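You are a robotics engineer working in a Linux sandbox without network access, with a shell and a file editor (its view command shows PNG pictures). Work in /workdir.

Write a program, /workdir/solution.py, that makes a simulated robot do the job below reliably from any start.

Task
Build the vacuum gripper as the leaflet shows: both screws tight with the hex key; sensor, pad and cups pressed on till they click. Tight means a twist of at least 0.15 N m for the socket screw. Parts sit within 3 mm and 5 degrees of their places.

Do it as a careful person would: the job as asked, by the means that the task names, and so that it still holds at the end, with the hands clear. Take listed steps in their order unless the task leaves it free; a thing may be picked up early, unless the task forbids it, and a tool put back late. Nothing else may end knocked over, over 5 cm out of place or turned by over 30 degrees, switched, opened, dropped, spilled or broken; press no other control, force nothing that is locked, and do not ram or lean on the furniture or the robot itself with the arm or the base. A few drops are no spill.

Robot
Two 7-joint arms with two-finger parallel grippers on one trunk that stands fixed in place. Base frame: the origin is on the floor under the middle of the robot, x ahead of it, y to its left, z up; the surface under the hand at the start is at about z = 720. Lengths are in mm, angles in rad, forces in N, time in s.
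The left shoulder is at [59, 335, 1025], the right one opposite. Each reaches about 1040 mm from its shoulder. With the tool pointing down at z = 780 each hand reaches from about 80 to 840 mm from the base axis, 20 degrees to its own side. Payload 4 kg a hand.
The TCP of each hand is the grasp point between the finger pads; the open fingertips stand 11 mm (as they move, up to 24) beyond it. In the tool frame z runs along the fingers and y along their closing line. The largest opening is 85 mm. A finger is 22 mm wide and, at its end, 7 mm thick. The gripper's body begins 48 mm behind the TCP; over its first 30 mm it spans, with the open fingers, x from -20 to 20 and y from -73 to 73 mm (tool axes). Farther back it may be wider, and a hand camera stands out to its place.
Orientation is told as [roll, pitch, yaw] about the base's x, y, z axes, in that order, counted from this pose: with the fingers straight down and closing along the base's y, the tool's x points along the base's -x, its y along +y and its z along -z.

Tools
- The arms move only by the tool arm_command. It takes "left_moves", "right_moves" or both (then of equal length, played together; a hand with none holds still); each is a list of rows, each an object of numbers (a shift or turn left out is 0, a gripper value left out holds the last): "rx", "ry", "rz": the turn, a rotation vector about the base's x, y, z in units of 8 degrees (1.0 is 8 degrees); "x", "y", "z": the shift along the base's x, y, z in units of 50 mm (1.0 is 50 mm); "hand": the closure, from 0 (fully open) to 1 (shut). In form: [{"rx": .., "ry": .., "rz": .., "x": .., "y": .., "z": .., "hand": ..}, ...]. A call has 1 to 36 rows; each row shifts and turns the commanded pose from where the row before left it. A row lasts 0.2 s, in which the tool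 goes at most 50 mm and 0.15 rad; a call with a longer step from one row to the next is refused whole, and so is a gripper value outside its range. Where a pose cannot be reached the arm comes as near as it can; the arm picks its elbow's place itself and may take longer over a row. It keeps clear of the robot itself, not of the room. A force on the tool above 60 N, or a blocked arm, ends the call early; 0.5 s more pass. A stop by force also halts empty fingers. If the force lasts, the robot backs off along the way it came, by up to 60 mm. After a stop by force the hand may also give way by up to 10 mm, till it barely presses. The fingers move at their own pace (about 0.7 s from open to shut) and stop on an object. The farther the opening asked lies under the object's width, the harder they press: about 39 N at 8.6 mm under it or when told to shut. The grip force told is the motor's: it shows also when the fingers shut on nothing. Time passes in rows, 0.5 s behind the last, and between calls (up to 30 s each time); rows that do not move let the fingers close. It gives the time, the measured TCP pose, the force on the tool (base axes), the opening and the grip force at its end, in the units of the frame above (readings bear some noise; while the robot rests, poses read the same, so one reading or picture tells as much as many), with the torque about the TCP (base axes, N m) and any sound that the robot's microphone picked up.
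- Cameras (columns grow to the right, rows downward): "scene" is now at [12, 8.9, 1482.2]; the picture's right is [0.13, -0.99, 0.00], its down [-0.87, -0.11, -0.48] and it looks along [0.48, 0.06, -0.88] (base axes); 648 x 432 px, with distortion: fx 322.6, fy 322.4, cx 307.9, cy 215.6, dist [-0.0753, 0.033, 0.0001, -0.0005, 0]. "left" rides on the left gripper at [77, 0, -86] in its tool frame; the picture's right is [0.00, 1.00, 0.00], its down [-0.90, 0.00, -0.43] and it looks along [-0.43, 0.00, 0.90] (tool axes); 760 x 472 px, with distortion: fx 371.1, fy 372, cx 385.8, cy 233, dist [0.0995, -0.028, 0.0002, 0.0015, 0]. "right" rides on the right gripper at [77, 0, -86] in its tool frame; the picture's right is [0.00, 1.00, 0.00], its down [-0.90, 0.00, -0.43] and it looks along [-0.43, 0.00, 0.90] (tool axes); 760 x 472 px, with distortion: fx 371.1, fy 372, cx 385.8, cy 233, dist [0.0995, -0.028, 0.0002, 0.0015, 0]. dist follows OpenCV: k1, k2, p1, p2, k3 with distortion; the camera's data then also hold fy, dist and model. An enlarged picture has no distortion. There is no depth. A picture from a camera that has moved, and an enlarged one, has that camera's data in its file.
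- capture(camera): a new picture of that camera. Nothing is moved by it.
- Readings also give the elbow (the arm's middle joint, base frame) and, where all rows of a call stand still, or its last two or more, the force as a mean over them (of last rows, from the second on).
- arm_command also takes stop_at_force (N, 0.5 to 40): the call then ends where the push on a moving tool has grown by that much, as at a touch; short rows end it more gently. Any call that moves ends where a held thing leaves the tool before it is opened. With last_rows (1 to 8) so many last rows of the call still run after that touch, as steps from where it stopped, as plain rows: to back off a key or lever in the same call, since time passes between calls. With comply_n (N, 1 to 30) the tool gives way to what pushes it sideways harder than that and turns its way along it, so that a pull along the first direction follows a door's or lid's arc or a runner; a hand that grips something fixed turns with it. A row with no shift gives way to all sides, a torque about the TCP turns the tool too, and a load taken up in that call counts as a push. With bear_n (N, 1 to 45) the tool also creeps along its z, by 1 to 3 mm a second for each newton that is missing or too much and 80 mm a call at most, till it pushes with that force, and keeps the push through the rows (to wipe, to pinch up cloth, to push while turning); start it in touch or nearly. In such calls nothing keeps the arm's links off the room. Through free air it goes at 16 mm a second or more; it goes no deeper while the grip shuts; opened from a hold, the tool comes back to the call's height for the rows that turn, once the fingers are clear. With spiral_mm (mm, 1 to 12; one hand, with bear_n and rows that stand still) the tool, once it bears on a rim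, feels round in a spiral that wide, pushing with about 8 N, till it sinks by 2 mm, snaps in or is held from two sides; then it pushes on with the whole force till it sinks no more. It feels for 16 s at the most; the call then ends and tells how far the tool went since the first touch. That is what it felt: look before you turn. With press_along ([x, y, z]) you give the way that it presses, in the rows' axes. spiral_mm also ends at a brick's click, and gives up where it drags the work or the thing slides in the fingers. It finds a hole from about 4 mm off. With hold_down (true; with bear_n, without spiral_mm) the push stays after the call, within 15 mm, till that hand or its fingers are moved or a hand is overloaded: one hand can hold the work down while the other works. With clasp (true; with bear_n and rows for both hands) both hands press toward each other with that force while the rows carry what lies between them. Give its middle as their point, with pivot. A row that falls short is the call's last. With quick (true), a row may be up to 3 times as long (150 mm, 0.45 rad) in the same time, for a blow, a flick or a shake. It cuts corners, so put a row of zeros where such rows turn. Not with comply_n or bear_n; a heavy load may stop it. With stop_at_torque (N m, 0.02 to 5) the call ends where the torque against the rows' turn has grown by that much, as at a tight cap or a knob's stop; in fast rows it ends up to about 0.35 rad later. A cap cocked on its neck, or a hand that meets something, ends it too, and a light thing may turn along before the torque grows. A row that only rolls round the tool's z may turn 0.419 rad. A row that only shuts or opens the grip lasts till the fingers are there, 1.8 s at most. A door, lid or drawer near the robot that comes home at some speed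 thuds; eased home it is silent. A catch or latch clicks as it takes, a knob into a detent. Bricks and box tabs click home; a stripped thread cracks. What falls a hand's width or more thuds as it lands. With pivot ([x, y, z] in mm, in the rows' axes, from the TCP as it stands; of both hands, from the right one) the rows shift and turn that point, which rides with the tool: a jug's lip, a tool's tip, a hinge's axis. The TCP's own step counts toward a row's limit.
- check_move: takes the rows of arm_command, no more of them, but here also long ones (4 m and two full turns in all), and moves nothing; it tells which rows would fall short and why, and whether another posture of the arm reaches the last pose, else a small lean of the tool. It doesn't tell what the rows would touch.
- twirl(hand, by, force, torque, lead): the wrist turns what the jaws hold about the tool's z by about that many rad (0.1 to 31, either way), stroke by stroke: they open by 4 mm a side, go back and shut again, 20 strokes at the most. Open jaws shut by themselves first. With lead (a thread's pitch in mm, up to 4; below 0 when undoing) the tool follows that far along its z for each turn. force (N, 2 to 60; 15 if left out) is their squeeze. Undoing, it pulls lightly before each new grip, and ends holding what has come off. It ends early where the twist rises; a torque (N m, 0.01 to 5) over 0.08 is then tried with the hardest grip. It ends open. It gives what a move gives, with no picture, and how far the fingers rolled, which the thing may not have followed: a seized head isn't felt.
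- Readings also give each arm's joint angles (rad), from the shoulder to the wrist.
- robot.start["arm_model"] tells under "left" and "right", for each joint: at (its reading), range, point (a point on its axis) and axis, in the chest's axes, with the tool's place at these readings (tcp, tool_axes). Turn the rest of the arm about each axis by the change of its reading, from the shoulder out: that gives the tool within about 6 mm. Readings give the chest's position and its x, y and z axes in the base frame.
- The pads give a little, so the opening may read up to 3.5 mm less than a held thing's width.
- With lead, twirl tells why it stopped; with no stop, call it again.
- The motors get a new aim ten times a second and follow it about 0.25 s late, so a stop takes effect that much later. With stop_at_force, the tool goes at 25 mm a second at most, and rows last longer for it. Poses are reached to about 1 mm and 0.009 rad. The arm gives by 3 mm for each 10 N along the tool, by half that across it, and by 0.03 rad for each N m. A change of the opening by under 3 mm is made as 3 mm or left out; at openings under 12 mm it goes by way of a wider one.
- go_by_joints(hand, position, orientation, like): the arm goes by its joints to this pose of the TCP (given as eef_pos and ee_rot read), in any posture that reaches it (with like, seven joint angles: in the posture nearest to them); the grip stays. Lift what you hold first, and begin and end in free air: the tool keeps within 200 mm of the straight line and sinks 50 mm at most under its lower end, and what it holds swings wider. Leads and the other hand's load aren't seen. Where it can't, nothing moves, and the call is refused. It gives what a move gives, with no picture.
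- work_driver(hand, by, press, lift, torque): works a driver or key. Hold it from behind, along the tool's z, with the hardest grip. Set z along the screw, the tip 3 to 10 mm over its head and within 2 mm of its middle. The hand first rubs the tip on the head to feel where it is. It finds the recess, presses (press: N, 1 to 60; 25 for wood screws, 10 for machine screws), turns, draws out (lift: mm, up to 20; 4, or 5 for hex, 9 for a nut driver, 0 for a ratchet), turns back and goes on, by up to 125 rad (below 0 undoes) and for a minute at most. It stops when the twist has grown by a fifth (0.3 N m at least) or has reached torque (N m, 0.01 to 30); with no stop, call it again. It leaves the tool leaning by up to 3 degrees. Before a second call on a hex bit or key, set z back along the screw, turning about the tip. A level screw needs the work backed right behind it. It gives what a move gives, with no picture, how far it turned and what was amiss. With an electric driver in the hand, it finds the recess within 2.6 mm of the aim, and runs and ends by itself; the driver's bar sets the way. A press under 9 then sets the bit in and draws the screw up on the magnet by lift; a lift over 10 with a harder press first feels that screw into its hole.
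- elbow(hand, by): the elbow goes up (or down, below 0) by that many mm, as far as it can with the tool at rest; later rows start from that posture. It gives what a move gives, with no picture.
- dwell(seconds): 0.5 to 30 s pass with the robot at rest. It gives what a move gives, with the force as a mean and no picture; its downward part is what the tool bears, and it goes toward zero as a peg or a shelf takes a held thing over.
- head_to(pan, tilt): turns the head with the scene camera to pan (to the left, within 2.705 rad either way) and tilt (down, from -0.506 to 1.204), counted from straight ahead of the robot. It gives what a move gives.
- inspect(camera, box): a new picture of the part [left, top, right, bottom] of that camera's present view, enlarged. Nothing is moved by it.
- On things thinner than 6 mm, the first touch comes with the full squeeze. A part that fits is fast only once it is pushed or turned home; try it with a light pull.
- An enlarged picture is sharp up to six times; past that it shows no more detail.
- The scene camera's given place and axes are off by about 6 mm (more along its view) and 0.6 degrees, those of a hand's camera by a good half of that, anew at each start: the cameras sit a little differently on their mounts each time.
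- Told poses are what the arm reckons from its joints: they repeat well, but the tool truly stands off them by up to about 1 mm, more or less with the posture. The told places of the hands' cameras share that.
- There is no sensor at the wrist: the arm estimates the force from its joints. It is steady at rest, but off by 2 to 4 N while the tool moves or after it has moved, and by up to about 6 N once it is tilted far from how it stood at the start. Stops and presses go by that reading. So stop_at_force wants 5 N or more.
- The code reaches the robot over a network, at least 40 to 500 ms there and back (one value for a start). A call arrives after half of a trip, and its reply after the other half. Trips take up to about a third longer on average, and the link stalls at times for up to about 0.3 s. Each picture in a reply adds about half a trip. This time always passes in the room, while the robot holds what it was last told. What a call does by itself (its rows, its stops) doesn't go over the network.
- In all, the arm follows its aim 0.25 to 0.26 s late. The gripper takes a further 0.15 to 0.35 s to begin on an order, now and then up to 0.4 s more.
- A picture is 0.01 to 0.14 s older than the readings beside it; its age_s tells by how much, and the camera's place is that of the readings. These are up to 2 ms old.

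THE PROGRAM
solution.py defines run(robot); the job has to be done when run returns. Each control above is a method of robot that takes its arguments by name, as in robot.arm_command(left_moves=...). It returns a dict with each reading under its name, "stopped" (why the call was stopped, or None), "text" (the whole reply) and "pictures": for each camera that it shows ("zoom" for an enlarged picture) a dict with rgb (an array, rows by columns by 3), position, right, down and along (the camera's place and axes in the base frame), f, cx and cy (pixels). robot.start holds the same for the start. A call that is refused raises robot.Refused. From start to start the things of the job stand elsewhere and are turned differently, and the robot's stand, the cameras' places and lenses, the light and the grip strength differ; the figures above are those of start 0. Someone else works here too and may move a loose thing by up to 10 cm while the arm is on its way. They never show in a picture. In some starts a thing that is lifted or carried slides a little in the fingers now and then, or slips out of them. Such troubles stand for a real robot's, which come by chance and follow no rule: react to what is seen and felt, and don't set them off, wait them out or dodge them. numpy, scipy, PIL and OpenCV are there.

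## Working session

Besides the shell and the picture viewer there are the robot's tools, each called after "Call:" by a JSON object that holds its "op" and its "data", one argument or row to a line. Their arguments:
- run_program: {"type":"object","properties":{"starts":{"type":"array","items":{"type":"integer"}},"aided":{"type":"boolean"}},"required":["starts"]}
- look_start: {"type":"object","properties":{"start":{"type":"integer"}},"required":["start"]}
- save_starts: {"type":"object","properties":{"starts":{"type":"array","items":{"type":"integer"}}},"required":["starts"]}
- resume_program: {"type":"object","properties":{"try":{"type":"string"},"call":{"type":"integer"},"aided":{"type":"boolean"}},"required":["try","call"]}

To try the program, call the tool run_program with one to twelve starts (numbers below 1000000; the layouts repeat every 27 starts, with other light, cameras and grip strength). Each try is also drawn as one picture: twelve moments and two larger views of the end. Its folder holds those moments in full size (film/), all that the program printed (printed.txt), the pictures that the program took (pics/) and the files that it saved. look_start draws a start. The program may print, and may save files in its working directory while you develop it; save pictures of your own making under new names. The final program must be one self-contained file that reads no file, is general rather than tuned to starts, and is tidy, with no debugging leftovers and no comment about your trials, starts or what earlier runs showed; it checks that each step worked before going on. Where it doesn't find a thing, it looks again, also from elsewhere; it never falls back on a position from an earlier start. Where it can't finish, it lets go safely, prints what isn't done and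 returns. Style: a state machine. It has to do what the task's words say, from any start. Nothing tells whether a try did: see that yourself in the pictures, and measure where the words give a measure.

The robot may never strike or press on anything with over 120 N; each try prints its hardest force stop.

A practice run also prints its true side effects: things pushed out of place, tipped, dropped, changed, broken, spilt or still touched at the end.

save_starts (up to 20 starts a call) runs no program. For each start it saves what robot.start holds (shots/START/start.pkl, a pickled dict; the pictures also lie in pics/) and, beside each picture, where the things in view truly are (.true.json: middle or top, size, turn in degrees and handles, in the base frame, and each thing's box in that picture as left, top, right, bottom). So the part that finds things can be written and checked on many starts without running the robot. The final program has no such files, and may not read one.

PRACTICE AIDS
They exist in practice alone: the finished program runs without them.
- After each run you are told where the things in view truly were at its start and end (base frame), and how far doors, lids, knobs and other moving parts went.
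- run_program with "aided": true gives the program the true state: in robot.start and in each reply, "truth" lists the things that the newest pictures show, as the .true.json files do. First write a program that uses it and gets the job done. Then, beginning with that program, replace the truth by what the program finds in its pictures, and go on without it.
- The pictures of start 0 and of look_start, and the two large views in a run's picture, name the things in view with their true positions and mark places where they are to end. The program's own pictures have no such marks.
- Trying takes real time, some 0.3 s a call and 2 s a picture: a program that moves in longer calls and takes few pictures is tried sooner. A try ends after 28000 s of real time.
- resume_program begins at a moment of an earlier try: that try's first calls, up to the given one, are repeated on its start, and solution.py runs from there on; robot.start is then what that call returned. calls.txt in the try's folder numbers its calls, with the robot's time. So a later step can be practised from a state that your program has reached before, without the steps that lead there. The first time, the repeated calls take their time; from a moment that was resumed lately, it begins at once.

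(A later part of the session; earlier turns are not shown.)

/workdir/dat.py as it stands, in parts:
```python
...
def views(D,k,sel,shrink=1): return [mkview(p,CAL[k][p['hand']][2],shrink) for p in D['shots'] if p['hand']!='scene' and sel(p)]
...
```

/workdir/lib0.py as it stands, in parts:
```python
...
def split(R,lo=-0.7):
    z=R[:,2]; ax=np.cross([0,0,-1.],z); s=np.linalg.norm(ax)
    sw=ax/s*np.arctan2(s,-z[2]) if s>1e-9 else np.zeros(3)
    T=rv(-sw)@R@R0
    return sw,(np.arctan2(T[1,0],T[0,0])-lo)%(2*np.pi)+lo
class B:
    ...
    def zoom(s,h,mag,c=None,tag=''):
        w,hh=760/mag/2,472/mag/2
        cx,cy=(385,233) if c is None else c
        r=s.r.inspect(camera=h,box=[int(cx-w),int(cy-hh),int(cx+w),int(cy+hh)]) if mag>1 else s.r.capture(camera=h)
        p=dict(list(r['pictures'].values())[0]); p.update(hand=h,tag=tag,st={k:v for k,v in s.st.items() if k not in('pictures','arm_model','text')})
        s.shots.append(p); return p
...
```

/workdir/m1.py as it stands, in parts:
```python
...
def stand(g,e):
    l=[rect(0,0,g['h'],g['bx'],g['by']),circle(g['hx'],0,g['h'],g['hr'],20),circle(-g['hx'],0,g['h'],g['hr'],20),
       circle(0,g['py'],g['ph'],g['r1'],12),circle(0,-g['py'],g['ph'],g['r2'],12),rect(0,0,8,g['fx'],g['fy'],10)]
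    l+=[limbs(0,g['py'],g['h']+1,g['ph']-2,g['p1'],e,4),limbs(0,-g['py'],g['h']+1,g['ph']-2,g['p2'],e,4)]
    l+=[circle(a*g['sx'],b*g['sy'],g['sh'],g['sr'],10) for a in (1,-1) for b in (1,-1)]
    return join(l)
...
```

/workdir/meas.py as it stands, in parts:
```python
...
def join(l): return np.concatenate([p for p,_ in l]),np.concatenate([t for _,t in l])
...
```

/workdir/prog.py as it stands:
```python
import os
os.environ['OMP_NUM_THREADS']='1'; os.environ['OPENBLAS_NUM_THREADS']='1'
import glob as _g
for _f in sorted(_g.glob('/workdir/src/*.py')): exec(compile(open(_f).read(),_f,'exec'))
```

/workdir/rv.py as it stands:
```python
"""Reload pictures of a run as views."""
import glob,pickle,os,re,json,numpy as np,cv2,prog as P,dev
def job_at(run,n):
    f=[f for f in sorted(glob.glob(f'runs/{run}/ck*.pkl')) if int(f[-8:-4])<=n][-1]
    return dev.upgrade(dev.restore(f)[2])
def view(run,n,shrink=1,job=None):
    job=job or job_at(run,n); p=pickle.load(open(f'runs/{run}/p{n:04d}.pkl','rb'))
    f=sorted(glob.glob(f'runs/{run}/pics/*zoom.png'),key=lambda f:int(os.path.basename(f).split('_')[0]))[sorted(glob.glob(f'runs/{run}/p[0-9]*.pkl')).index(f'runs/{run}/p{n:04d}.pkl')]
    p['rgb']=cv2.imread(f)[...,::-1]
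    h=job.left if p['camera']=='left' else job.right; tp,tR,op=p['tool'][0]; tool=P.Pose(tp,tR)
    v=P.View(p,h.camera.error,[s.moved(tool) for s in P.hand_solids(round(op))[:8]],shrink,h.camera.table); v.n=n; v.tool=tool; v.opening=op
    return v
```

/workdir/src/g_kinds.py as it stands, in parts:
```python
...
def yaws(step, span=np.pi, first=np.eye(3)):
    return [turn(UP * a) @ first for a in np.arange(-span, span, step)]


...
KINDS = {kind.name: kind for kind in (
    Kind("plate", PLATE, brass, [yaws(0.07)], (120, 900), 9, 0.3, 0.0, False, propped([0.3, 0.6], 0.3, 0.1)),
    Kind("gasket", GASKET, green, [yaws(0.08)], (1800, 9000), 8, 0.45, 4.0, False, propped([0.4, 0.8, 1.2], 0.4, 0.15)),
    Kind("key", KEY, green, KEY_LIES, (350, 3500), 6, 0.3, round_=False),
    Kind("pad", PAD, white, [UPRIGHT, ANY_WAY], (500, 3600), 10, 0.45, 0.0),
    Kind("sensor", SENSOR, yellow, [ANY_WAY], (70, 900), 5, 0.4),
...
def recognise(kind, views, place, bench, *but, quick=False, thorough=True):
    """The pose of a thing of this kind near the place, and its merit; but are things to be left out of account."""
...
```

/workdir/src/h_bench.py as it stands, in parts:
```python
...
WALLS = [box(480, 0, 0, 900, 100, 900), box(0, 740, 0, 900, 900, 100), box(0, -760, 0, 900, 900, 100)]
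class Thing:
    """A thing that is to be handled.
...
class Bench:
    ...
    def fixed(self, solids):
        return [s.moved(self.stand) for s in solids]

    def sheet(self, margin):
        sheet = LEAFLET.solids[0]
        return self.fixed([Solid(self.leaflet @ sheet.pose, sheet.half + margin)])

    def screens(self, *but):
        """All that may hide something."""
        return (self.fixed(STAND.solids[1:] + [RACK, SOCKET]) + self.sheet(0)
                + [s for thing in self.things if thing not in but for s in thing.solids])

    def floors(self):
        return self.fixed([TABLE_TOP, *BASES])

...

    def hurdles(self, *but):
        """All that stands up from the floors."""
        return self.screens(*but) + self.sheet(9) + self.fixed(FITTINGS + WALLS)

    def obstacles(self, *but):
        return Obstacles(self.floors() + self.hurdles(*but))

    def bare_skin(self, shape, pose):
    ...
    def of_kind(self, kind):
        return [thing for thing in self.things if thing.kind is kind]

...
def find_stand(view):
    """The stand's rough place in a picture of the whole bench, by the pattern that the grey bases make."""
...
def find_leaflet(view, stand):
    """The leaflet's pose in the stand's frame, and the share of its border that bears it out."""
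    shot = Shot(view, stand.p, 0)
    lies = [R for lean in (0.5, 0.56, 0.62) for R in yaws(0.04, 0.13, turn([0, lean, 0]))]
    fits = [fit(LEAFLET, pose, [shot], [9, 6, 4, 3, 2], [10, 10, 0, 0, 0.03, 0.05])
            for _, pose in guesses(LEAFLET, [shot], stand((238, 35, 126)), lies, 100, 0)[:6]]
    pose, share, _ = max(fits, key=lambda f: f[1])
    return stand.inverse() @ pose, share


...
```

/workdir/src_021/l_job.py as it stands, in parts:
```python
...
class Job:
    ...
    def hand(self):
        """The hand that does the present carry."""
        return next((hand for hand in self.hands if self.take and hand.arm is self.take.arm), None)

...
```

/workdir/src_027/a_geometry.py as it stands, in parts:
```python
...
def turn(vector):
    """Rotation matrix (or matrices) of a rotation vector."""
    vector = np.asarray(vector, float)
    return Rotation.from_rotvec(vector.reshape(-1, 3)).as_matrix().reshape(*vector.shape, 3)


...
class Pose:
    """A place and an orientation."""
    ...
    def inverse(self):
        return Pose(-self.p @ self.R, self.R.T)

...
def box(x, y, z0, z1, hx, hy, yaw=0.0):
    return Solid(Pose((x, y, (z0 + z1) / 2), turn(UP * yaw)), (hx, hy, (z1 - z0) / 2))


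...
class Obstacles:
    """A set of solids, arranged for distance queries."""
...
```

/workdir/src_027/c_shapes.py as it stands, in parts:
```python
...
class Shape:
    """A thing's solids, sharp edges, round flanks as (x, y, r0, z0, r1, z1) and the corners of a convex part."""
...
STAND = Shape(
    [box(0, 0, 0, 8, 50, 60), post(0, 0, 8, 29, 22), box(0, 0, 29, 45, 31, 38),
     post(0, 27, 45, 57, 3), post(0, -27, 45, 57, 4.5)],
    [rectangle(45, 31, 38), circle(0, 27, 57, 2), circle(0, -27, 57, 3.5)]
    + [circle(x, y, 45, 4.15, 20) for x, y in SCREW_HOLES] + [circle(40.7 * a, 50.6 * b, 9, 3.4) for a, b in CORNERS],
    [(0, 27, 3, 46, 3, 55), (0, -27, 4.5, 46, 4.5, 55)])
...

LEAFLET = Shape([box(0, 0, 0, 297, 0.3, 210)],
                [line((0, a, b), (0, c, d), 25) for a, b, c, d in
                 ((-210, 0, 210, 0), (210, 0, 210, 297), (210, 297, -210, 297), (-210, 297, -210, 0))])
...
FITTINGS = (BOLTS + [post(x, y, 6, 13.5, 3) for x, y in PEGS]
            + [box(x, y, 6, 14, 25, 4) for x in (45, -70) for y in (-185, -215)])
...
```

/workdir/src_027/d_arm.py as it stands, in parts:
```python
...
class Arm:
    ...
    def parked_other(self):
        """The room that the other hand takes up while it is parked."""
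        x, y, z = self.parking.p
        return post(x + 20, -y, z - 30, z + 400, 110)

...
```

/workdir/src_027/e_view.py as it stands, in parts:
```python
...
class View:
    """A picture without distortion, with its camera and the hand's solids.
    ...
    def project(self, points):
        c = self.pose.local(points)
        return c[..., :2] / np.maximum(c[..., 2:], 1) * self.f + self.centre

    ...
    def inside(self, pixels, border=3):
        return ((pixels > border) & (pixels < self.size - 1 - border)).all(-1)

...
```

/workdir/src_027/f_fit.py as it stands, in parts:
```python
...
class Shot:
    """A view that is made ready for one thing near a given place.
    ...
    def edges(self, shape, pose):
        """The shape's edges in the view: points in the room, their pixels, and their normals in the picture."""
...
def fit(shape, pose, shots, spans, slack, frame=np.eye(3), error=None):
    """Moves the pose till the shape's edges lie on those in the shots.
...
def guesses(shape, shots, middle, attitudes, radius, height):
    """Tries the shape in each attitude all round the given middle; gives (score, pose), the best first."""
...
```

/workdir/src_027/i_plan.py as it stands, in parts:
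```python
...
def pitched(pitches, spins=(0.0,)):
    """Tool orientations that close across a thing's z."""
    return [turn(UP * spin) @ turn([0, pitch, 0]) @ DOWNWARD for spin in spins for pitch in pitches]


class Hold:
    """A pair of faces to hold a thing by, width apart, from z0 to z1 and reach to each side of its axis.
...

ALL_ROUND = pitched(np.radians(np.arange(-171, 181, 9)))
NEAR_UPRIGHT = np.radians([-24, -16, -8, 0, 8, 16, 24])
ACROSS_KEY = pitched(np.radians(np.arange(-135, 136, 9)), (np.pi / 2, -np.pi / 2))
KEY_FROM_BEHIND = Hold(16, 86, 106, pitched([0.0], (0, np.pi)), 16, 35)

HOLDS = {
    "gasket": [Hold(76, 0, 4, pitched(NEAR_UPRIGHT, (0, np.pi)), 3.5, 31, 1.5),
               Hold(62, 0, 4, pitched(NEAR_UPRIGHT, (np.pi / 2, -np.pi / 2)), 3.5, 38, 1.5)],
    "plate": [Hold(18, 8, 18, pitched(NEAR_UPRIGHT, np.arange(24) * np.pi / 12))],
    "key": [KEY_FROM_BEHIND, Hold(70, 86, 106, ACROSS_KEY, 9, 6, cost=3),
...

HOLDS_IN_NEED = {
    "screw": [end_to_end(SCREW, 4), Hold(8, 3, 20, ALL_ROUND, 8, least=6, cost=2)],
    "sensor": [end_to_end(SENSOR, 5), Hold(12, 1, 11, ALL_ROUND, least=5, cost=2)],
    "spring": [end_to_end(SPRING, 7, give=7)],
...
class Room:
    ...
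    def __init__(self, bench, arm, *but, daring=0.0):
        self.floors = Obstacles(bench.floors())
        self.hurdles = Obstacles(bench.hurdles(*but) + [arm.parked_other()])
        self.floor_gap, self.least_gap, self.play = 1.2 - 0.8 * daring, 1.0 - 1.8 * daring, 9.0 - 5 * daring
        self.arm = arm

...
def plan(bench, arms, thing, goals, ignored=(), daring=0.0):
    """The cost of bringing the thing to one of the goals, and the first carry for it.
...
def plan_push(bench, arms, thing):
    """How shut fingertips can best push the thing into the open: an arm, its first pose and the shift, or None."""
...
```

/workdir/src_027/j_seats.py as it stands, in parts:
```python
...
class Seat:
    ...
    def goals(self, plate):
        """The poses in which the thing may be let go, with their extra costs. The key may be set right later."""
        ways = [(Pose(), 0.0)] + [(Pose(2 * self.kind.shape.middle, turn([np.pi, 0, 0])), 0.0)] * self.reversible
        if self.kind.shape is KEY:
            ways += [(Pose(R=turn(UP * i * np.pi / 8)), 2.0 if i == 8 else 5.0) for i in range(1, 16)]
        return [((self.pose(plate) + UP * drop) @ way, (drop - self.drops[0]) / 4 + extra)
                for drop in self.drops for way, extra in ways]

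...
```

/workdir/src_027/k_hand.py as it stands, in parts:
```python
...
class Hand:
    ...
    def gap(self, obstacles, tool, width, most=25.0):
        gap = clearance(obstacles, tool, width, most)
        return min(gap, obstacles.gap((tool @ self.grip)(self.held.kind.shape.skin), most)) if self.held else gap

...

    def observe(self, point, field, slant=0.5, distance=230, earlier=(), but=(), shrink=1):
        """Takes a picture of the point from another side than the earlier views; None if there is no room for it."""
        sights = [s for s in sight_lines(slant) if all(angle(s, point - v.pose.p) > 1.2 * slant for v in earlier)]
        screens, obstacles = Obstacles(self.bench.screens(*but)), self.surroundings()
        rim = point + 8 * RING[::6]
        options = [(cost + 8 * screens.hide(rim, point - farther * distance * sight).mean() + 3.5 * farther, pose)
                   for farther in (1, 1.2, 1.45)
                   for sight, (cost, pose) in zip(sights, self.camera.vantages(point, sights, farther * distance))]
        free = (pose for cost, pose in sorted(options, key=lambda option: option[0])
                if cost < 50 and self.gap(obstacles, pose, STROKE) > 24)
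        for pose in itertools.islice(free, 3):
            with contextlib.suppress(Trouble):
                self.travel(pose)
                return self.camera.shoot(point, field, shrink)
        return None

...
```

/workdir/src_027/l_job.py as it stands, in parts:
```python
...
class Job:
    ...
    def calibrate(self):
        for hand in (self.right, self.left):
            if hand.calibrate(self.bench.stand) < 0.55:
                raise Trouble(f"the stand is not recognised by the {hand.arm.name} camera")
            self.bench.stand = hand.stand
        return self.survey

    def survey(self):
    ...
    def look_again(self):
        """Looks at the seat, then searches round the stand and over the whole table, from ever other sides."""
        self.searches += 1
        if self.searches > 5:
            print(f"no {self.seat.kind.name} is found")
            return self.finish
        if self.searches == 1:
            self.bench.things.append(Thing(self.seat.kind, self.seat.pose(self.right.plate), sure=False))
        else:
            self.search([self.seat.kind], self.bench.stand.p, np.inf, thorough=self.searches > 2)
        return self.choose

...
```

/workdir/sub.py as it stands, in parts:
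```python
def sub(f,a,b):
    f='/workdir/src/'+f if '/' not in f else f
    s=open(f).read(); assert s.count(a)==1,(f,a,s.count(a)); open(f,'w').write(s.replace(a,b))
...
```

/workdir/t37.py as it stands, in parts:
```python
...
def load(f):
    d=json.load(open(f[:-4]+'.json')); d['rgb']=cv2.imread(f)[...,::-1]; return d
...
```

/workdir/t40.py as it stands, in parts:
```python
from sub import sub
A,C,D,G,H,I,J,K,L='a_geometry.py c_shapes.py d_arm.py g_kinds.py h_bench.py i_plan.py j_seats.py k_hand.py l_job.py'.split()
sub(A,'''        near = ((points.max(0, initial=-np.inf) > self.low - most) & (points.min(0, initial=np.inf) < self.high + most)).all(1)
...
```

View /workdir/v/a.png

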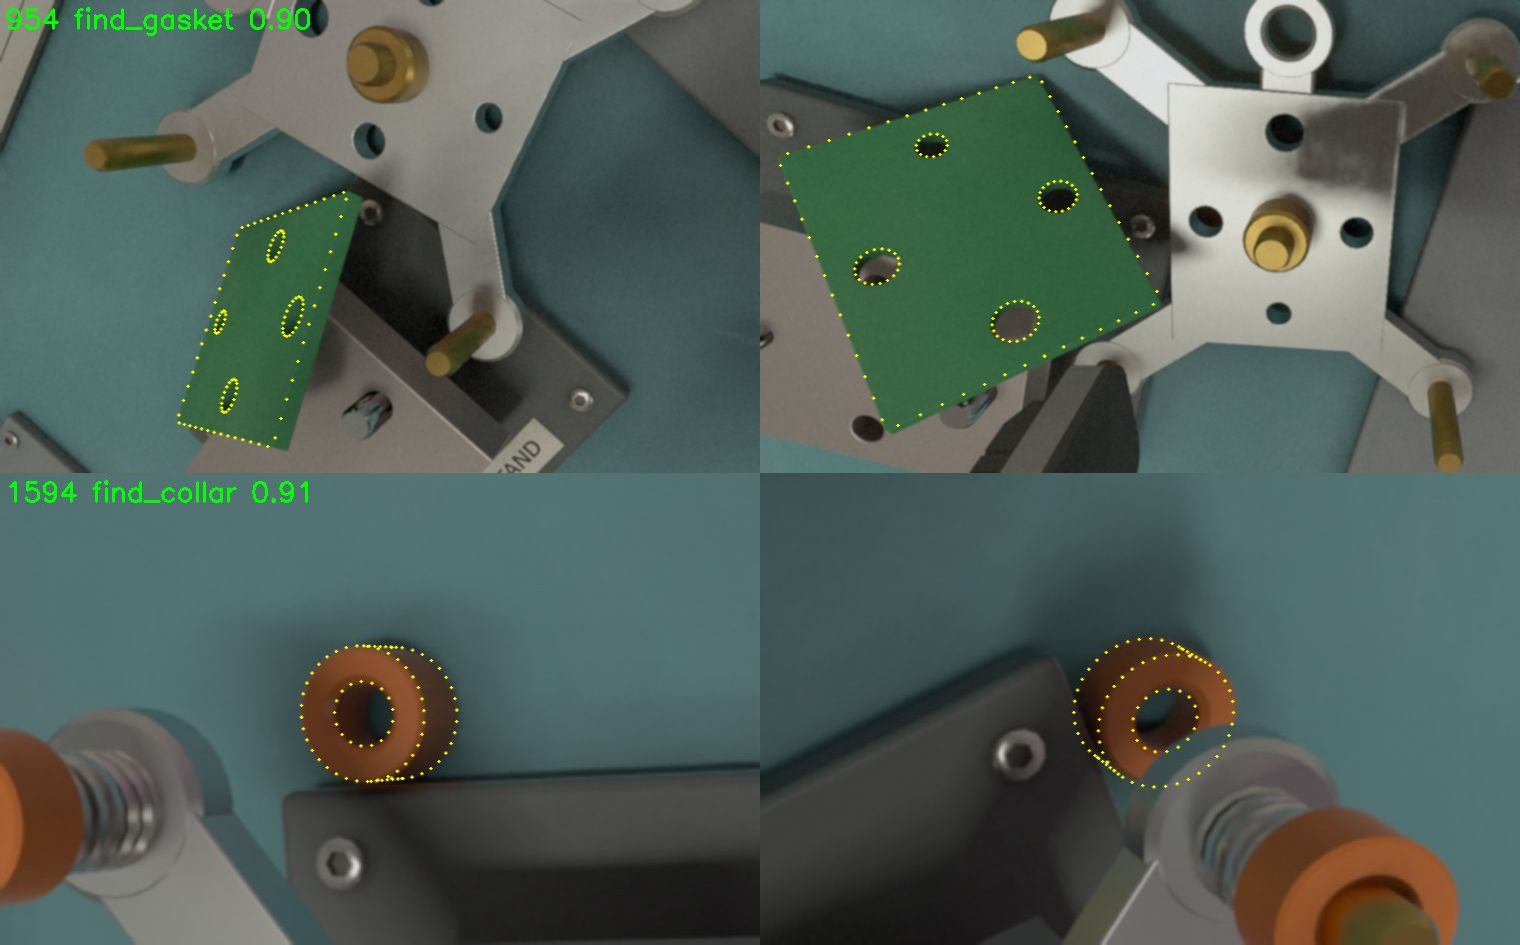

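```bash
cd /workdir
cat > t51.py <<'E'
import sys, numpy as np, prog as P, dev, glob, pickle, json
from rv import *
from multiprocessing import Pool
def one(k):
    run=f'028_start{k}'; cks=sorted(glob.glob(f'runs/{run}/ck*.pkl')); job=job_at(run,int(cks[0][-8:-4])); b=job.bench
    est=b.stand@b.leaflet; views=[]
    for f in sorted(glob.glob(f'runs/{run}/p[0-9]*.pkl')):
        n=int(f[-8:-4]); p=pickle.load(open(f,'rb'))
        if p['camera']=='scene' or p['f']>800: continue
        v=view(run,n,1,job)
        pts=est(P.LEAFLET.edges[:,:3])
        if v.inside(v.project(pts),10).sum()>8: views.append(v)
        if len(views)>11: break
    shots=[P.Shot(v,est.p,300,screens=b.fixed(P.STAND.solids)) for v in views]
    start=P.Pose((est.p[0],est.p[1],720),P.turn(P.UP*est.yaw)@P.turn([0,0.56,0]))
    pose,share,count=P.fit(P.LEAFLET,start,shots,[12,9,6,4,3,2,1.5,1],[10,10,5,0,0.05,0.05])
    return k,len(views),dev.fmt(b.stand.inverse()@est),dev.fmt(b.stand.inverse()@pose),round(pose.tilt,3),round(share,2),count,(b.stand.inverse()@pose).p,pose.yaw
with Pool(6) as p:
    R=p.map(one,[2,3,5,6,7,9,10,14,17,19,21,24])
for r in R: print(*r[:7])
pickle.dump(R,open('v/leaf.pkl','wb'))
E
python3 t51.py; cat t26.py
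```

```text
2 12 <167.1 -69.4 -5.2 t28@-2 y-2> <161.9 -70.7 6.0 t31@-2 y-2> 0.544 0.77 194
3 12 <177.4 4.0 3.1 t34@-1 y-1> <175.5 1.6 5.0 t30@-1 y-1> 0.522 0.72 191
5 12 <159.4 -30.9 1.3 t33@1 y0> <157.3 -24.8 5.3 t30@1 y1> 0.517 0.91 177
6 12 <157.6 13.3 2.1 t33@4 y5> <164.8 15.7 5.4 t30@4 y4> 0.525 0.91 157
7 12 <152.0 23.7 2.8 t34@-3 y-3> <151.0 25.5 5.8 t30@-4 y-4> 0.522 0.93 161
9 12 <180.9 28.7 -4.7 t28@-0 y-0> <176.8 29.3 5.9 t30@-0 y-0> 0.532 0.95 183
10 12 <153.3 -69.6 -5.1 t28@2 y1> <145.8 -73.1 5.5 t30@1 y1> 0.526 1.0 169
14 12 <172.2 -45.7 -0.8 t31@-3 y-2> <170.8 -46.8 6.4 t30@-3 y-2> 0.527 0.89 202
17 12 <185.2 107.1 -1.6 t31@1 y0> <174.2 110.9 7.5 t32@0 y0> 0.562 0.67 184
19 12 <163.4 79.9 -5.4 t28@-1 y-1> <153.9 80.1 5.5 t30@0 y0> 0.525 0.93 205
21 12 <132.0 -72.1 12.1 t40@0 y0> <138.4 -72.8 5.0 t30@0 y0> 0.515 0.77 167
24 12 <171.8 -75.5 -5.1 t28@5 y4> <164.9 -75.8 5.6 t30@5 y4> 0.521 0.91 188
"""Monte Carlo: things dropped near the fixtures; is there a plan?"""
import sys,time,pickle
from prog import *
import prog as P
from multiprocessing import Pool
LF=pickle.load(open('leaf.pkl','rb'))
class Rb: start=None
def scene(seed):
    r=np.random.default_rng(seed)
    B=Bench(Pose((r.choice([595,645,695]),r.choice([-80,-30,20]),720)),Pose(*LF[0])); plate=B.stand+UP*PLATE_LEVEL
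    seat=SEATS[r.choice([2,3,3,4,5,7,9,11,13,15,17])]
    for s in SEATS[:SEATS.index(seat)]:
        t=Thing(s.kind,s.pose(plate)); t.seat=s; B.things.append(t)
    B.things.append(Thing(KINDS['key'],B.stand@KEY_HOME))
    kind=seat.kind; shape=kind.shape; ob=B.obstacles()
    while True:
        u=r.random()
        xy=r.uniform(-85,85,2) if u<0.6 else r.uniform((-70,-470),(30,-290)) if u<0.72 else r.uniform((-130,-290),(130,330))
        tilt=r.choice([t for t in RESTING_TILTS[kind.name] if (kind.name,t) not in(('screw',1.75),('cup',1.75))]+[np.pi]*(kind.name in('cup','pad')))
        R=turn(UP*r.uniform(0,6.28))@turn([tilt,0,0]); place=B.stand((*xy,0))
        pose=Pose(place-R@shape.middle,R); pose=pose+UP*(B.floor_under(place)+0.2-pose(shape.skin)[:,2].min())
        if ob.gap(pose(shape.skin))<0.1: continue
        if 0.5<tilt<3 and r.random()<0.5:
            d=unit(np.cross(pose.axis,UP))*r.choice([-1,1])
            for _ in range(30):
                q=pose+d
                if ob.gap(q(shape.skin))<0.1 or B.floor_under(q(shape.middle))!=B.floor_under(place): break
                pose=q
        t=Thing(kind,pose); B.things.append(t); return B,t,seat
def one(seed):
    arms=[Arm(Rb,'left'),Arm(Rb,'right')]
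    B,t,seat=scene(seed); t0=time.time(); res='NONE'
    for d in DARES:
        c=plan(B,arms,t,[],daring=d)
        if np.isfinite(c[0]): res=f'd{d} w{c[1].hold.width}'; break
    return seed,res,f"{seed} {t.kind.name} at {B.stand.local(t.middle).round()} tilt{np.degrees(t.pose.tilt):.0f}@{np.degrees(np.arctan2(t.pose.axis[1],t.pose.axis[0])):.0f} stand{B.stand.p[:2]} {res} t{time.time()-t0:.0f}"
DARES=getattr(P,'DARINGS',(0,1.5,3.5))
if __name__=='__main__':
    seeds=eval(sys.argv[1]); out=[]
    for s,res,txt in Pool(2).imap(one,seeds):
        out.append((s,res))
        if res=='NONE' or len(sys.argv)>2: print(txt,flush=True)
    from collections import Counter
    print(Counter(r.split()[0] for _,r in out)); print('hard',[s for s,r in out if not r.startswith('d0')])
```

```bash
cd /workdir && nproc && cat > t52.py <<'E'
import sys, numpy as np, prog as P, dev, glob, pickle, json, cv2, os
R=pickle.load(open('v/leaf.pkl','rb'))
for k,*_,p,yaw in R:
    run=f'028_start{k}'; f=sorted(glob.glob(f'runs/{run}/p[0-9]*.pkl'))[0]; pic=pickle.load(open(f,'rb'))
    g=sorted(glob.glob(f'runs/{run}/pics/*zoom.png'),key=lambda f:int(os.path.basename(f).split('_')[0]))[0]
    pic['rgb']=cv2.imread(g)[...,::-1]; v=P.View(pic); stand=P.find_stand(v)
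    pose,share=P.find_leaflet(v,stand)
    print(k,pic['camera'],dev.fmt(pose),round(share,2),'err',pose.p-p,round(np.degrees(pose.yaw-yaw),1))
E
python3 - <<'E'
from sub import *
sub('h_bench.py','''    lies = [R for lean in (0.5, 0.56, 0.62) for R in yaws(0.04, 0.13, turn([0, lean, 0]))]
    fits = [fit(LEAFLET, pose, [shot], [9, 6, 4, 3, 2], [10, 10, 0, 0, 0.03, 0.05])
            for _, pose in guesses(LEAFLET, [shot], stand((238, 35, 126)), lies, 100, 0)[:6]]''',
'''    lies = yaws(0.02, 0.13, turn([0, np.pi / 6, 0]))
    fits = [fit(LEAFLET, pose, [shot], [9, 6, 4, 3, 2], [10, 10, 0, 0, 0, 0.05])
            for _, pose in guesses(LEAFLET, [shot], stand((238, 35, 134)), lies, 100, 0)[:6]]''')
E
python3 t52.py
```

```text
2
2 scene <158.0 -69.2 5.4 t30@-2 y-2> 0.99 err [-3.9  1.6 -0.6] 0.1
3 scene <172.9 2.5 5.4 t30@-1 y-1> 0.96 err [-2.5  0.9  0.4] -0.6
5 scene <153.4 -28.6 5.4 t30@1 y1> 0.88 err [-3.9 -3.8  0.1] -0.2
6 scene <154.3 12.6 5.4 t30@4 y4> 0.75 err [-10.4  -3.1   0. ] 0.6
7 scene <147.0 25.9 5.4 t30@-2 y-2> 0.97 err [-4.   0.4 -0.4] 1.7
9 scene <174.9 28.5 5.4 t30@0 y0> 0.99 err [-1.9 -0.8 -0.5] 0.4
10 scene <147.0 -70.6 5.4 t30@2 y2> 0.97 err [ 1.2  2.5 -0.1] 1.2
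14 scene <166.8 -43.5 5.4 t30@-3 y-3> 0.83 err [-4.   3.3 -1. ] -0.3
17 scene <175.4 108.4 5.4 t30@1 y1> 0.95 err [ 1.2 -2.5 -2.1] 0.7
19 scene <152.2 81.1 5.4 t30@-1 y-1> 0.8 err [-1.8  1.  -0.1] -1.0
21 scene <138.4 -72.1 5.4 t30@-0 y-0> 0.9 err [-0.   0.6  0.4] -0.5
24 scene <162.4 -76.6 5.4 t30@5 y5> 0.92 err [-2.6 -0.8 -0.2] 0.2
```

```bash
cd /workdir && cat > t53.py <<'E'
import sys, numpy as np, prog as P, dev, glob, pickle, json
from rv import *
from multiprocessing import Pool
R={r[0]:r for r in pickle.load(open('v/leaf.pkl','rb'))}
def one(k):
    run=f'028_start{k}'; cks=sorted(glob.glob(f'runs/{run}/ck*.pkl')); job=job_at(run,int(cks[0][-8:-4])); b=job.bench
    true=b.stand@P.Pose(R[k][-2],P.turn(P.UP*(R[k][-1]-b.stand.yaw))@P.turn([0,np.pi/6,0])); out=[]
    for f in sorted(glob.glob(f'runs/{run}/p[0-9]*.pkl')):
        n=int(f[-8:-4]); p=pickle.load(open(f,'rb'))
        if p['camera']=='scene' or p['f']>800: continue
        v=view(run,n,1,job)
        if v.inside(v.project(true(P.LEAFLET.edges[:25,:3])),10).sum()<14: continue
        res=[]
        for dx,dy in ((-11,0.02),(5,-0.02),(-4,0.03)):
            start=P.Pose(true.p+(dx,2,0),P.turn(P.UP*dy)@true.R)
            pose,share,count=P.fit(P.LEAFLET,start,[P.Shot(v,start.p,300,screens=b.fixed(P.STAND.solids))],[12,9,6,4,3,2,1.5,1],[8,2,0,0,0,0.02])
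            res.append(f'{(pose.p-true.p)[0]:.1f}/{np.degrees(pose.yaw-true.yaw):.1f}/{share:.2f}')
        out.append(' '.join(res))
        if len(out)>2: break
    return k,out
with Pool(2) as p:
    for k,o in p.imap(one,list(R)): print(k,' | '.join(o))
E
python3 t53.py; sed -n 1,59p src/b_hand.py; cat src/d_arm.py
```

```text
2 0.0/-0.2/0.96 -0.0/-0.2/1.00 0.1/-0.1/0.96 | 0.4/-0.1/1.00 0.2/-0.2/1.00 0.4/-0.0/1.00 | -0.5/-0.0/1.00 -0.6/-0.1/1.00 -0.4/0.0/1.00
3 1.0/0.3/1.00 1.0/0.2/1.00 1.0/0.3/1.00 | -0.6/0.4/1.00 -0.6/0.3/1.00 -0.6/0.4/1.00 | -0.9/0.3/1.00 -0.6/0.2/1.00 -0.9/0.3/1.00
5 0.5/0.1/1.00 0.4/0.0/1.00 0.5/0.1/1.00 | 0.0/0.2/0.90 0.2/0.1/1.00 0.0/0.2/0.90 | -0.1/0.2/1.00 -0.1/0.1/1.00 -0.0/0.2/1.00
6 0.1/0.5/0.93 0.0/0.3/1.00 0.1/0.5/0.94 | -0.3/0.3/1.00 -0.1/0.3/1.00 -0.4/0.4/1.00 | 0.3/0.3/1.00 0.2/0.2/1.00 0.4/0.3/1.00
7 0.3/-0.1/0.86 0.2/-0.1/1.00 0.4/-0.0/0.86 | -0.7/-0.0/0.75 0.3/-0.6/1.00 -0.8/0.1/0.70 | 0.5/-0.0/1.00 0.3/-0.1/1.00 0.6/0.0/1.00
9 0.1/0.1/1.00 0.1/0.1/1.00 0.1/0.1/0.92 | -0.4/0.2/1.00 -0.1/-0.0/1.00 -0.2/0.1/0.95 | 0.0/0.0/1.00 -0.0/-0.0/1.00 0.0/0.1/1.00
10 -0.0/0.2/1.00 0.1/0.1/1.00 -0.0/0.2/1.00 | -0.2/0.2/1.00 -0.0/0.1/1.00 -0.3/0.3/1.00 | -0.0/0.2/1.00 0.1/0.1/1.00 -0.0/0.2/1.00
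14 0.3/-0.0/1.00 0.2/-0.1/1.00 0.3/-0.0/1.00 | 0.0/-0.0/1.00 -0.0/-0.1/1.00 0.0/-0.0/1.00 | -0.4/-0.1/1.00 -0.5/-0.1/1.00 -0.4/-0.1/1.00
17 -1.1/0.3/0.91 -1.0/0.2/1.00 -1.1/0.3/0.88 | -0.1/0.6/1.00 -0.0/0.6/1.00 -0.1/0.6/1.00 | -3.0/0.7/1.00 -2.5/0.5/1.00 -3.1/0.8/0.82
19 -0.3/0.1/1.00 -0.3/-0.0/1.00 -0.3/0.1/1.00 | 0.1/-0.1/1.00 0.1/-0.2/1.00 0.1/-0.1/1.00 | -0.6/0.1/1.00 -0.4/0.0/1.00 -0.6/0.1/1.00
21 -0.4/0.1/1.00 -0.4/0.0/1.00 -0.4/0.1/1.00 | 0.1/0.1/1.00 0.1/0.0/1.00 0.1/0.1/1.00 | -0.2/0.4/0.80 1.2/-0.2/1.00 -0.9/0.8/0.67
24 0.3/0.2/1.00 0.5/0.1/1.00 0.2/0.2/1.00 | -0.3/0.2/1.00 -0.3/0.2/1.00 -0.3/0.2/0.81 | -0.8/0.7/1.00 0.1/-0.4/1.00 -1.0/0.9/1.00
# ---------------------------------------------------------------------------------------------
# The hand, in its tool frame
# ---------------------------------------------------------------------------------------------

STROKE = 85.0


def fingertip(width):
    """How far the fingertips stand beyond the TCP at this opening."""
    return np.sqrt(57.15 ** 2 - (width / 2 - 5.7) ** 2) - 32.7


def link(a, b, half_x, half_thick):
    """A bar of the finger linkage between two points (y, z)."""
    a, b = np.array([0, *a]), np.array([0, *b])
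    R = turn([np.arctan2(a[1] - b[1], b[2] - a[2]), 0, 0])
    return Solid(Pose((a + b) / 2, R), (half_x, half_thick, np.linalg.norm(b - a) / 2))


@lru_cache(None)
def hand_solids(width):
    """The hand at this opening: the two finger pads first."""
    h, e, shut = width / 2, fingertip(width), 1 - width / STROKE
    crank = (62 - 7 * shut, -87 + 24 * shut)
    solids = [box(0, s * (h + 3.5), e - 37, e, 11, 3.5) for s in (1, -1)]
    for s in (1, -1):
        solids += [link((s * (h + 5), e - 24), (s * (h + 25), e - 51), 12, 5),
                   link((s * (h + 22), e - 47), (s * crank[0], crank[1]), 13, 7),
                   link((s * (h + 9), e - 40), (s * 13, -77), 19.5, 6)]
    camera = Solid(Pose((82, 0, -97), turn([0, -0.445, 0])), (22, 22, 13))
    return solids + [camera, box(0, 0, -90, -60, 20, 62), box(0, 0, -150, -72, 37, 43),
                     box(52, 0, -185, -120, 42, 52), post(0, 0, -330, -150, 48)]


@lru_cache(None)
def hand_skin(width):
    """Points on the hand's surface, in three groups: finger pads, linkage, body."""
    solids = hand_solids(width)
    return [np.vstack([s.skin(step) for s in group])
            for group, step in ((solids[:2], 4.5), (solids[2:8], 9), (solids[8:], 22))]


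@lru_cache(None)
def hand_body(width):
    return Obstacles(hand_solids(width))


def clearance(obstacles, tool, width, most=12.0):
    """The hand's distance from the obstacles at this tool pose and opening, up to most."""
    width = min(int(round(width)), int(STROKE))
    for points in hand_skin(width):
        most = obstacles.gap(tool(points), most)
        if most < -1:
            return most
    corners = tool.local(obstacles.corners)
    corners = corners[(abs(corners - [30, 0, -150]) < np.array([80, 75, 180]) + most).all(1)]
    return hand_body(width).gap(corners, most) if len(corners) else most


# ---------------------------------------------------------------------------------------------
# The arms
# ---------------------------------------------------------------------------------------------

UPPER_ARM, FOREARM, WRIST_TO_TCP = 420.8, 314.3, 309.5


class Trouble(Exception):
    """A step did not work and is worth another try."""


class Slipped(Trouble):
    """The held thing seems to have left the fingers."""


def tool_turn(lean, yaw):
    """The tool's orientation: turned by yaw about the vertical, then leaned by a rotation vector."""
    return turn(lean) @ turn(np.multiply.outer(yaw, UP)) @ DOWNWARD


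def lean_and_yaw(R):
    """The inverse of tool_turn."""
    lean = swing(-UP, R[..., 2])
    upright = turn(-lean) @ R @ DOWNWARD
    return lean, np.arctan2(upright[..., 1, 0], upright[..., 0, 0])


class Arm:
    """One arm with its gripper. Its natural yaw has the hand camera on the side far from the shoulder.

    sounds is what has been heard during its moves; tried lists the tool poses at which the present step has been tried.
    """

    def __init__(self, robot, name):
        self.robot, self.name = robot, name
        self.side = 1 if name == "left" else -1
        self.shoulder = np.array([59.0, 335.0 * self.side, 1025.0])
        self.reply = robot.start
        self.sounds, self.tried, self.at_rest = "", [], True

    def read(self, what):
        return self.reply[f"{self.name}_{what}"]

    @property
    def pose(self):
        return Pose(self.read("eef_pos"), Rotation.from_euler("xyz", self.read("ee_rot")).as_matrix() @ DOWNWARD)

    @property
    def opening(self):
        return self.read("opening")

    @property
    def force(self):
        return np.array(self.read("wrist_force"))

    @property
    def parking(self):
        p = np.array([470.0, 340.0 * self.side, 1100.0])
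        return Pose(p, self.leaning(p))

    def parked_other(self):
        """The room that the other hand takes up while it is parked."""
        x, y, z = self.parking.p
        return post(x + 20, -y, z - 30, z + 400, 110)

    def azimuth(self, p):
        return np.arctan2(p[..., 1] - self.shoulder[1], p[..., 0] - self.shoulder[0])

    def leaning(self, p, lean=0.0, twist=0.0):
        """The orientation at p that leans away from the shoulder, twisted from the natural yaw."""
        a = self.azimuth(p)
        return tool_turn(np.multiply.outer(-lean, heading(a + np.pi / 2)), a + np.pi + twist)

    def strain(self, p, R):
        """How awkward tool poses are with the elbow up; infinite where the arm cannot take them."""
        z = R[..., 2]
        span = p - WRIST_TO_TCP * z - self.shoulder
        reach = np.linalg.norm(span, axis=-1)
        out = unit(span)
        across = unit(np.cross(UP, out))
        cos = np.clip((UPPER_ARM ** 2 + reach ** 2 - FOREARM ** 2) / (2 * UPPER_ARM * reach), -1, 1)[..., None]
        forearm = unit(span - UPPER_ARM * (cos * out + np.sqrt(1 - cos ** 2) * np.cross(out, across)))
        roll = abs(np.arctan2((z * across).sum(-1), (z * np.cross(across, forearm)).sum(-1)))
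        bend = angle(z, forearm)
        spin = angle(R[..., 1], np.cross(z, forearm))
        twist = abs(wrap(lean_and_yaw(R)[1] - self.azimuth(p) - np.pi))
        ahead = span[..., 0]
        excess = [(reach - 690) / 25, (420 - reach) / 40, (0.55 - bend) / 0.2, (bend - 1.75) / 0.15,
                  (spin - 1.7) / 0.5, roll / 1.3, twist / 2.2, (180 - ahead) / 50]
        able = ((reach > 345) & (reach < 731) & (bend > 0.25) & (bend < 1.97) & (ahead > 110)
                & (roll < 1.9) & (spin < 2.55) & (twist < 2.55))
        return np.where(able, sum(np.maximum(e, 0) ** 2 for e in excess), np.inf)

    def reluctance(self, tool):
        """The cost of trying a tool pose that is much like those tried before."""
        return 2.0 * sum(tool.distance(tried) < 25 for tried in self.tried)

    def within_reach(self, pose, reach=715.0):
        """The pose, drawn toward the shoulder if the arm would have to stretch for it."""
        span = pose.p - WRIST_TO_TCP * pose.axis - self.shoulder
        excess = np.hypot(*span[:2]) - np.sqrt(reach ** 2 - span[2] ** 2)
        return pose + -max(excess, 0) * unit(span * [1, 1, 0])

    def between(self, start, goal, step, twist_near=0.0):
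        """Poses from start to goal, a row apart, on the side of the turn that the wrist allows."""
        (lean0, yaw0), (lean1, yaw1) = lean_and_yaw(start.R), lean_and_yaw(goal.R)
        middle0, middle1 = self.azimuth(start.p) + np.pi + twist_near, self.azimuth(goal.p) + np.pi
        yaw0, yaw1 = middle0 + wrap(yaw0 - middle0), middle1 + wrap(yaw1 - middle1)
        turned = np.hypot(np.linalg.norm(lean1 - lean0), yaw1 - yaw0)
        n = int(np.ceil(max(1, np.linalg.norm(goal.p - start.p) / step, turned / 0.13)))
        return [Pose(start.p + t * (goal.p - start.p), tool_turn(lean0 + t * (lean1 - lean0), yaw0 + t * (yaw1 - yaw0)))
                for t in np.arange(1, n + 1) / n]

    def rows(self, legs):
        """Rows of arm_command for legs of (goal pose, mm per row), from where the tool stands."""
        rows, last, twist = [], self.pose, -self.side * self.read("joint angles")[6]
        for goal, step in legs:
            for pose in self.between(last, goal, step, twist):
                spin = Rotation.from_matrix(pose.R @ last.R.T).as_rotvec() / np.radians(8)
                values = [*(pose.p - last.p) / 50, *spin]
                rows.append(dict(zip(("x", "y", "z", "rx", "ry", "rz"), map(float, values))))
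                last = pose
            twist = 0.0
        return rows

    def call(self, tool, **arguments):
        self.reply = getattr(self.robot, tool)(**arguments)
        self.at_rest = tool == "dwell"
        self.sounds += "".join(line for line in self.reply["text"].split("\n") if line.startswith("heard"))
        if "left the tool" in (self.reply["stopped"] or ""):
            raise Slipped("the fingers have closed further on the part")
        return self.reply["stopped"]

    def play(self, rows, **options):
        """Plays the rows; tells why they were stopped, if they were."""
        for i in range(0, len(rows), 36):
            stopped = self.call("arm_command", **{self.name + "_moves": rows[i:i + 36]}, **options)
            if stopped:
                return stopped
        return None

    def rest(self):
        """Waits till the last move has died away."""
        if not self.at_rest:
            self.call("dwell", seconds=0.5)

    def go(self, legs, width=None):
        """Moves through free air, and sets the opening on the way."""
        rows = self.rows(legs)
        if width is not None:
            rows[0]["hand"] = float(np.clip(1 - width / STROKE, 0, 1))
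        stopped = self.play(rows)
        goal = legs[-1][0]
        if not stopped and self.pose.distance(goal) > 8:
            stopped = self.play(self.rows([(goal, 25)]))
        if stopped or self.pose.distance(goal) > 12:
            raise Trouble(f"the {self.name} arm did not get to its goal ({stopped})")

    def settle(self, goal, tolerance=0.5):
        """Takes out what is left of the error after a move."""
        for gain in (1.0, 0.7, 0.7):
            pose = self.pose
            if np.linalg.norm(pose.p - goal.p) < tolerance and pose.distance(goal) < tolerance + 0.8:
                return
            self.play(self.rows([(Pose(pose.p + gain * (goal.p - pose.p), goal.R), 8)]) + [{}])

    def feel(self, goal, step=5.0):
        """Moves slowly to the goal or to a touch; tells how far it stayed short along the way."""
        way = unit(goal.p - self.pose.p)
        self.play(self.rows([(goal, step)]), stop_at_force=6.0)
        return float((goal.p - self.pose.p) @ way)

    def approach(self, goal):
        """Moves slowly to the goal; tells if it got there. With the noisy force reading, one stop proves no touch."""
        return any(self.feel(goal) < 2.5 for _ in range(2))

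    def set_width(self, width):
        """Opens or shuts the fingers. A soft part that gives way in them is taken for one that has left."""
        with contextlib.suppress(Slipped):
            self.play([{"hand": float(np.clip(1 - width / STROKE, 0, 1))}])

    def raise_elbow(self):
        """Brings the elbow back up if it has swung out to the side."""
        pose = self.pose
        across = unit(np.cross(UP, pose.p - WRIST_TO_TCP * pose.axis - self.shoulder))
        if abs((self.read("elbow") - self.shoulder) @ across) > 90:
            self.call("elbow", hand=self.name, by=200)
```

```bash
cd /workdir && python3 - <<'E'
from sub import *
sub('c_shapes.py','LEAFLET = Shape([box(0, 0, 0, 297, 0.3, 210)],','LEAFLET = Shape([box(15, 0, 0, 297, 14.7, 210)],')
sub('h_bench.py','''    def hurdles(self, *but):
        """All that stands up from the floors."""
        return self.screens(*but) + self.sheet(9) + self.fixed(FITTINGS + WALLS)

    def obstacles(self, *but):
        return Obstacles(self.floors() + self.hurdles(*but))
''','''    def hurdles(self, *but, margin=9.0):
        """All that stands up from the floors, with a margin round the leaflet."""
        return self.screens(*but) + self.sheet(margin) + self.fixed(FITTINGS + WALLS)

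    def obstacles(self, *but):
        return Obstacles(self.floors() + self.hurdles(*but, margin=0))
''')
sub('h_bench.py','stand((238, 35, 134))','stand((240, 35, 134))')
sub('i_plan.py','Obstacles(bench.hurdles(*but) + [arm.parked_other()])','Obstacles(bench.hurdles(*but, margin=9 * (1 - daring) ** 2) + [arm.parked_other()])')
sub('k_hand.py','''    def observe(self, point,''','''    def measure_leaflet(self):
        """Measures the leaflet's lower edge, against which a thing may come to lie."""
        bench = self.bench
        pose = bench.stand @ bench.leaflet
        view = self.observe(pose.p, 260, 0.25, 300)
        if view:
            shot = Shot(view, pose.p, LEAFLET.radius, screens=bench.fixed(STAND.solids))
            pose, share, _ = fit(LEAFLET, pose, [shot], [12, 9, 6, 4, 3, 2, 1.5, 1], [8, 2, 0, 0, 0, 0.02])
            if share > 0.6:
                bench.leaflet = bench.stand.inverse() @ pose

    def observe(self, point,''')
sub('l_job.py','''            self.bench.stand = hand.stand
        return self.survey''','''            self.bench.stand = hand.stand
        self.left.measure_leaflet()
        return self.survey''')
sub('l_job.py','''        """Looks at the seat, then searches round the stand and over the whole table, from ever other sides."""
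        self.searches += 1
        if self.searches > 5:
            print(f"no {self.seat.kind.name} is found")
            return self.finish
        if self.searches == 1:
            self.bench.things.append(Thing(self.seat.kind, self.seat.pose(self.right.plate), sure=False))
        else:
''','''        """Looks at the seat, then searches the whole table from ever other sides.

        In between, the other loose things are looked at again: the lost one may have knocked one from its place.
        """
        self.searches += 1
        if self.searches > 6:
            print(f"no {self.seat.kind.name} is found")
            return self.finish
        if self.searches == 1:
            self.bench.things.append(Thing(self.seat.kind, self.seat.pose(self.right.plate), sure=False))
        elif self.searches == 3:
            for thing in self.bench.things:
                thing.sure = bool(thing.seat)
        else:
''')
sub('i_plan.py','''KEY_FROM_BEHIND = Hold(16, 86, 106, pitched([0.0], (0, np.pi)), 16, 35)

HOLDS = {
    "gasket": [Hold(76, 0, 4, pitched(NEAR_UPRIGHT, (0, np.pi)), 3.5, 31, 1.5),
               Hold(62, 0, 4, pitched(NEAR_UPRIGHT, (np.pi / 2, -np.pi / 2)), 3.5, 38, 1.5)],
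''','''KEY_FROM_BEHIND = Hold(16, 86, 106, pitched([0.0], (0, np.pi)), 16, 35)

HOLDS = {
    "gasket": by_edges(NEAR_UPRIGHT),
''')
sub('i_plan.py','''ALL_ROUND = pitched(''','''def by_edges(pitches):
    """The holds of the gasket by two opposite edges."""
    return [Hold(76, 0, 4, pitched(pitches, (0, np.pi)), 3.5, 31, 1.5),
            Hold(62, 0, 4, pitched(pitches, (np.pi / 2, -np.pi / 2)), 3.5, 38, 1.5)]


ALL_ROUND = pitched(''')
sub('i_plan.py','''HOLDS_IN_NEED = {
''','''HOLDS_IN_NEED = {
    "gasket": by_edges(np.radians([-56, -48, -40, -32, 32, 40, 48, 56])),
''')
E
python3 t52.py | cut -c1-90
cat > t54.py <<'E'
import sys, time, numpy as np, prog as P, dev, pickle
from rv import *
LF={r[0]:r for r in pickle.load(open('v/leaf.pkl','rb'))}
def case(k,ns,name,place,at=None):
    run=f'028_start{k}'; job=job_at(run,at or ns[0]); b=job.bench; kind=P.KINDS[name]
    b.leaflet=P.Pose(LF[k][-2],P.turn(P.UP*(LF[k][-1]-b.stand.yaw))@P.turn([0,np.pi/6,0]))
    for h in job.hands: h.arm.tried=[]
    if ns:
        pose,value=P.recognise(kind,[view(run,n,kind.shrink,job) for n in ns],np.array(place,float),b)
        t=P.Thing(kind,pose); b.things.append(t); print(k,name,dev.fmt(pose),round(value,2),'sheet gap',round(P.Obstacles(b.sheet(0)).gap(pose(kind.shape.skin),30),1))
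    else: t=[t for t in b.of_kind(kind) if not t.seat][-1]; print(k,name,dev.fmt(t.pose))
    job.seat=seat=next(s for s in P.SEATS if s not in job.done)
    return job,t,seat
if __name__=='__main__':
  for c in ((3,(2254,2257),'collar',(759.9,67.5,731.7)),(6,(1849,1852),'cup',(779,-76.4,736.1)),(21,(2287,2290),'cup',(757.7,-112.8,743.1)),(5,(1827,1830),'spring',(739.6,181,733.5)),(19,(),'gasket',0,955),(17,(),'collar',0,1590)):
    job,t,seat=case(*c)
    for d in P.DARINGS:
        t0=time.time(); r=P.plan(job.bench,job.arms,t,seat.goals(job.right.plate),daring=d); print('   ',d,dev.fmt(list(r)),f'{time.time()-t0:.0f}s')
        if np.isfinite(r[0]): break
    else: print('    push',dev.fmt(P.plan_push(job.bench,job.arms,t)))
E
python3 t54.py
```

```text
2 scene <158.0 -69.1 5.4 t30@-2 y-2> 0.99 err [-3.9  1.6 -0.6] 0.1
3 scene <172.9 2.5 5.4 t30@-1 y-1> 0.96 err [-2.6  0.9  0.4] -0.6
5 scene <153.3 -28.6 5.4 t30@1 y1> 0.89 err [-4.  -3.9  0.1] -0.1
6 scene <151.7 20.0 5.4 t30@5 y5> 0.77 err [-13.1   4.3   0. ] 1.5
7 scene <147.0 25.9 5.4 t30@-2 y-2> 0.97 err [-4.   0.4 -0.4] 1.7
9 scene <174.9 28.6 5.4 t30@0 y0> 1.0 err [-1.9 -0.8 -0.5] 0.4
10 scene <147.0 -70.6 5.4 t30@2 y2> 0.97 err [ 1.2  2.5 -0.1] 1.2
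14 scene <166.8 -43.5 5.4 t30@-3 y-3> 0.83 err [-4.   3.3 -1. ] -0.3
17 scene <175.6 108.5 5.4 t30@1 y1> 0.95 err [ 1.4 -2.4 -2.1] 0.7
19 scene <152.1 81.1 5.4 t30@-1 y-1> 0.82 err [-1.8  1.  -0.1] -1.0
21 scene <138.4 -72.1 5.4 t30@-0 y-0> 0.9 err [-0.   0.6  0.4] -0.5
24 scene <162.4 -76.6 5.4 t30@5 y5> 0.92 err [-2.6 -0.8 -0.2] 0.3
3 collar <763.6 76.4 728.0 t92@-89 y1> 0.73 sheet gap 0.9
    0.0 [inf None None] 3s
    0.4 [13.93 (left at <763.6 76.4 728.0 t92@-89 y-180> tool <749.7 70.6 749.0 t165@6 y0> w10.0 way1) (left at <447.8 -95.7 729.2 t90@-120 y150> tool <438.4 -96.0 753.1 t180@-120 y-30> w10.0 way1)] 2s
6 cup <787.7 -73.8 738.7 t180@34 y0> 1.08 sheet gap 9.1
    0.0 [inf None None] 2s
    0.4 [inf None None] 2s
    1.0 [17.85 (left at <787.7 -73.8 738.7 t180@34 y-71> tool <783.2 -61.3 743.9 t126@-71 y-71> w20 way1) (left at <438.7 97.2 733.5 t100@-120 y60> tool <440.1 99.6 747.5 t154@-120 y60> w20 way1)] 1s
21 cup <770.3 -112.9 738.7 t180@29 y-0> 0.9 sheet gap 4.2
    0.0 [inf None None] 1s
    0.4 [inf None None] 1s
    1.0 [30.29 (right at <770.3 -112.9 738.7 t180@29 y149> tool <760.3 -107.0 746.6 t171@-31 y149> w20 way1) (right at <479.6 -158.2 733.5 t100@120 y64> tool <485.0 -161.7 746.0 t109@122 y82> w20 way1)] 1s
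5 spring <741.4 182.1 720.0 t0@-65 y-0> 0.79 sheet gap 2.0
    0.0 [inf None None] 2s
    0.4 [7.81 (left at <741.4 182.1 720.0 t0@0 y175> tool <726.5 183.4 748.3 t162@-5 y-5> w14 way1) (left at <544.9 19.8 780.7 t0@0 y120> tool <537.4 32.8 809.0 t162@-60 y-60> w14 way1)] 2s
19 gasket <732.4 -98.1 757.1 t49@0 y-57>
    0.0 [inf None None] 0s
    0.4 [8.28 (right at <732.4 -98.1 757.1 t49@0 y-57> tool <741.7 -104.6 773.7 t144@94 y24> w62 way1) (right at <694.4 -80.5 769.5 t0@0 y-0> tool <694.4 -89.8 787.4 t124@90 y90> w62 way1)] 1s
17 collar <704.0 14.6 720.0 t0@-87 y0>
    0.0 [inf None None] 2s
    0.4 [inf None None] 3s
    1.0 [inf None None] 4s
    push None
```

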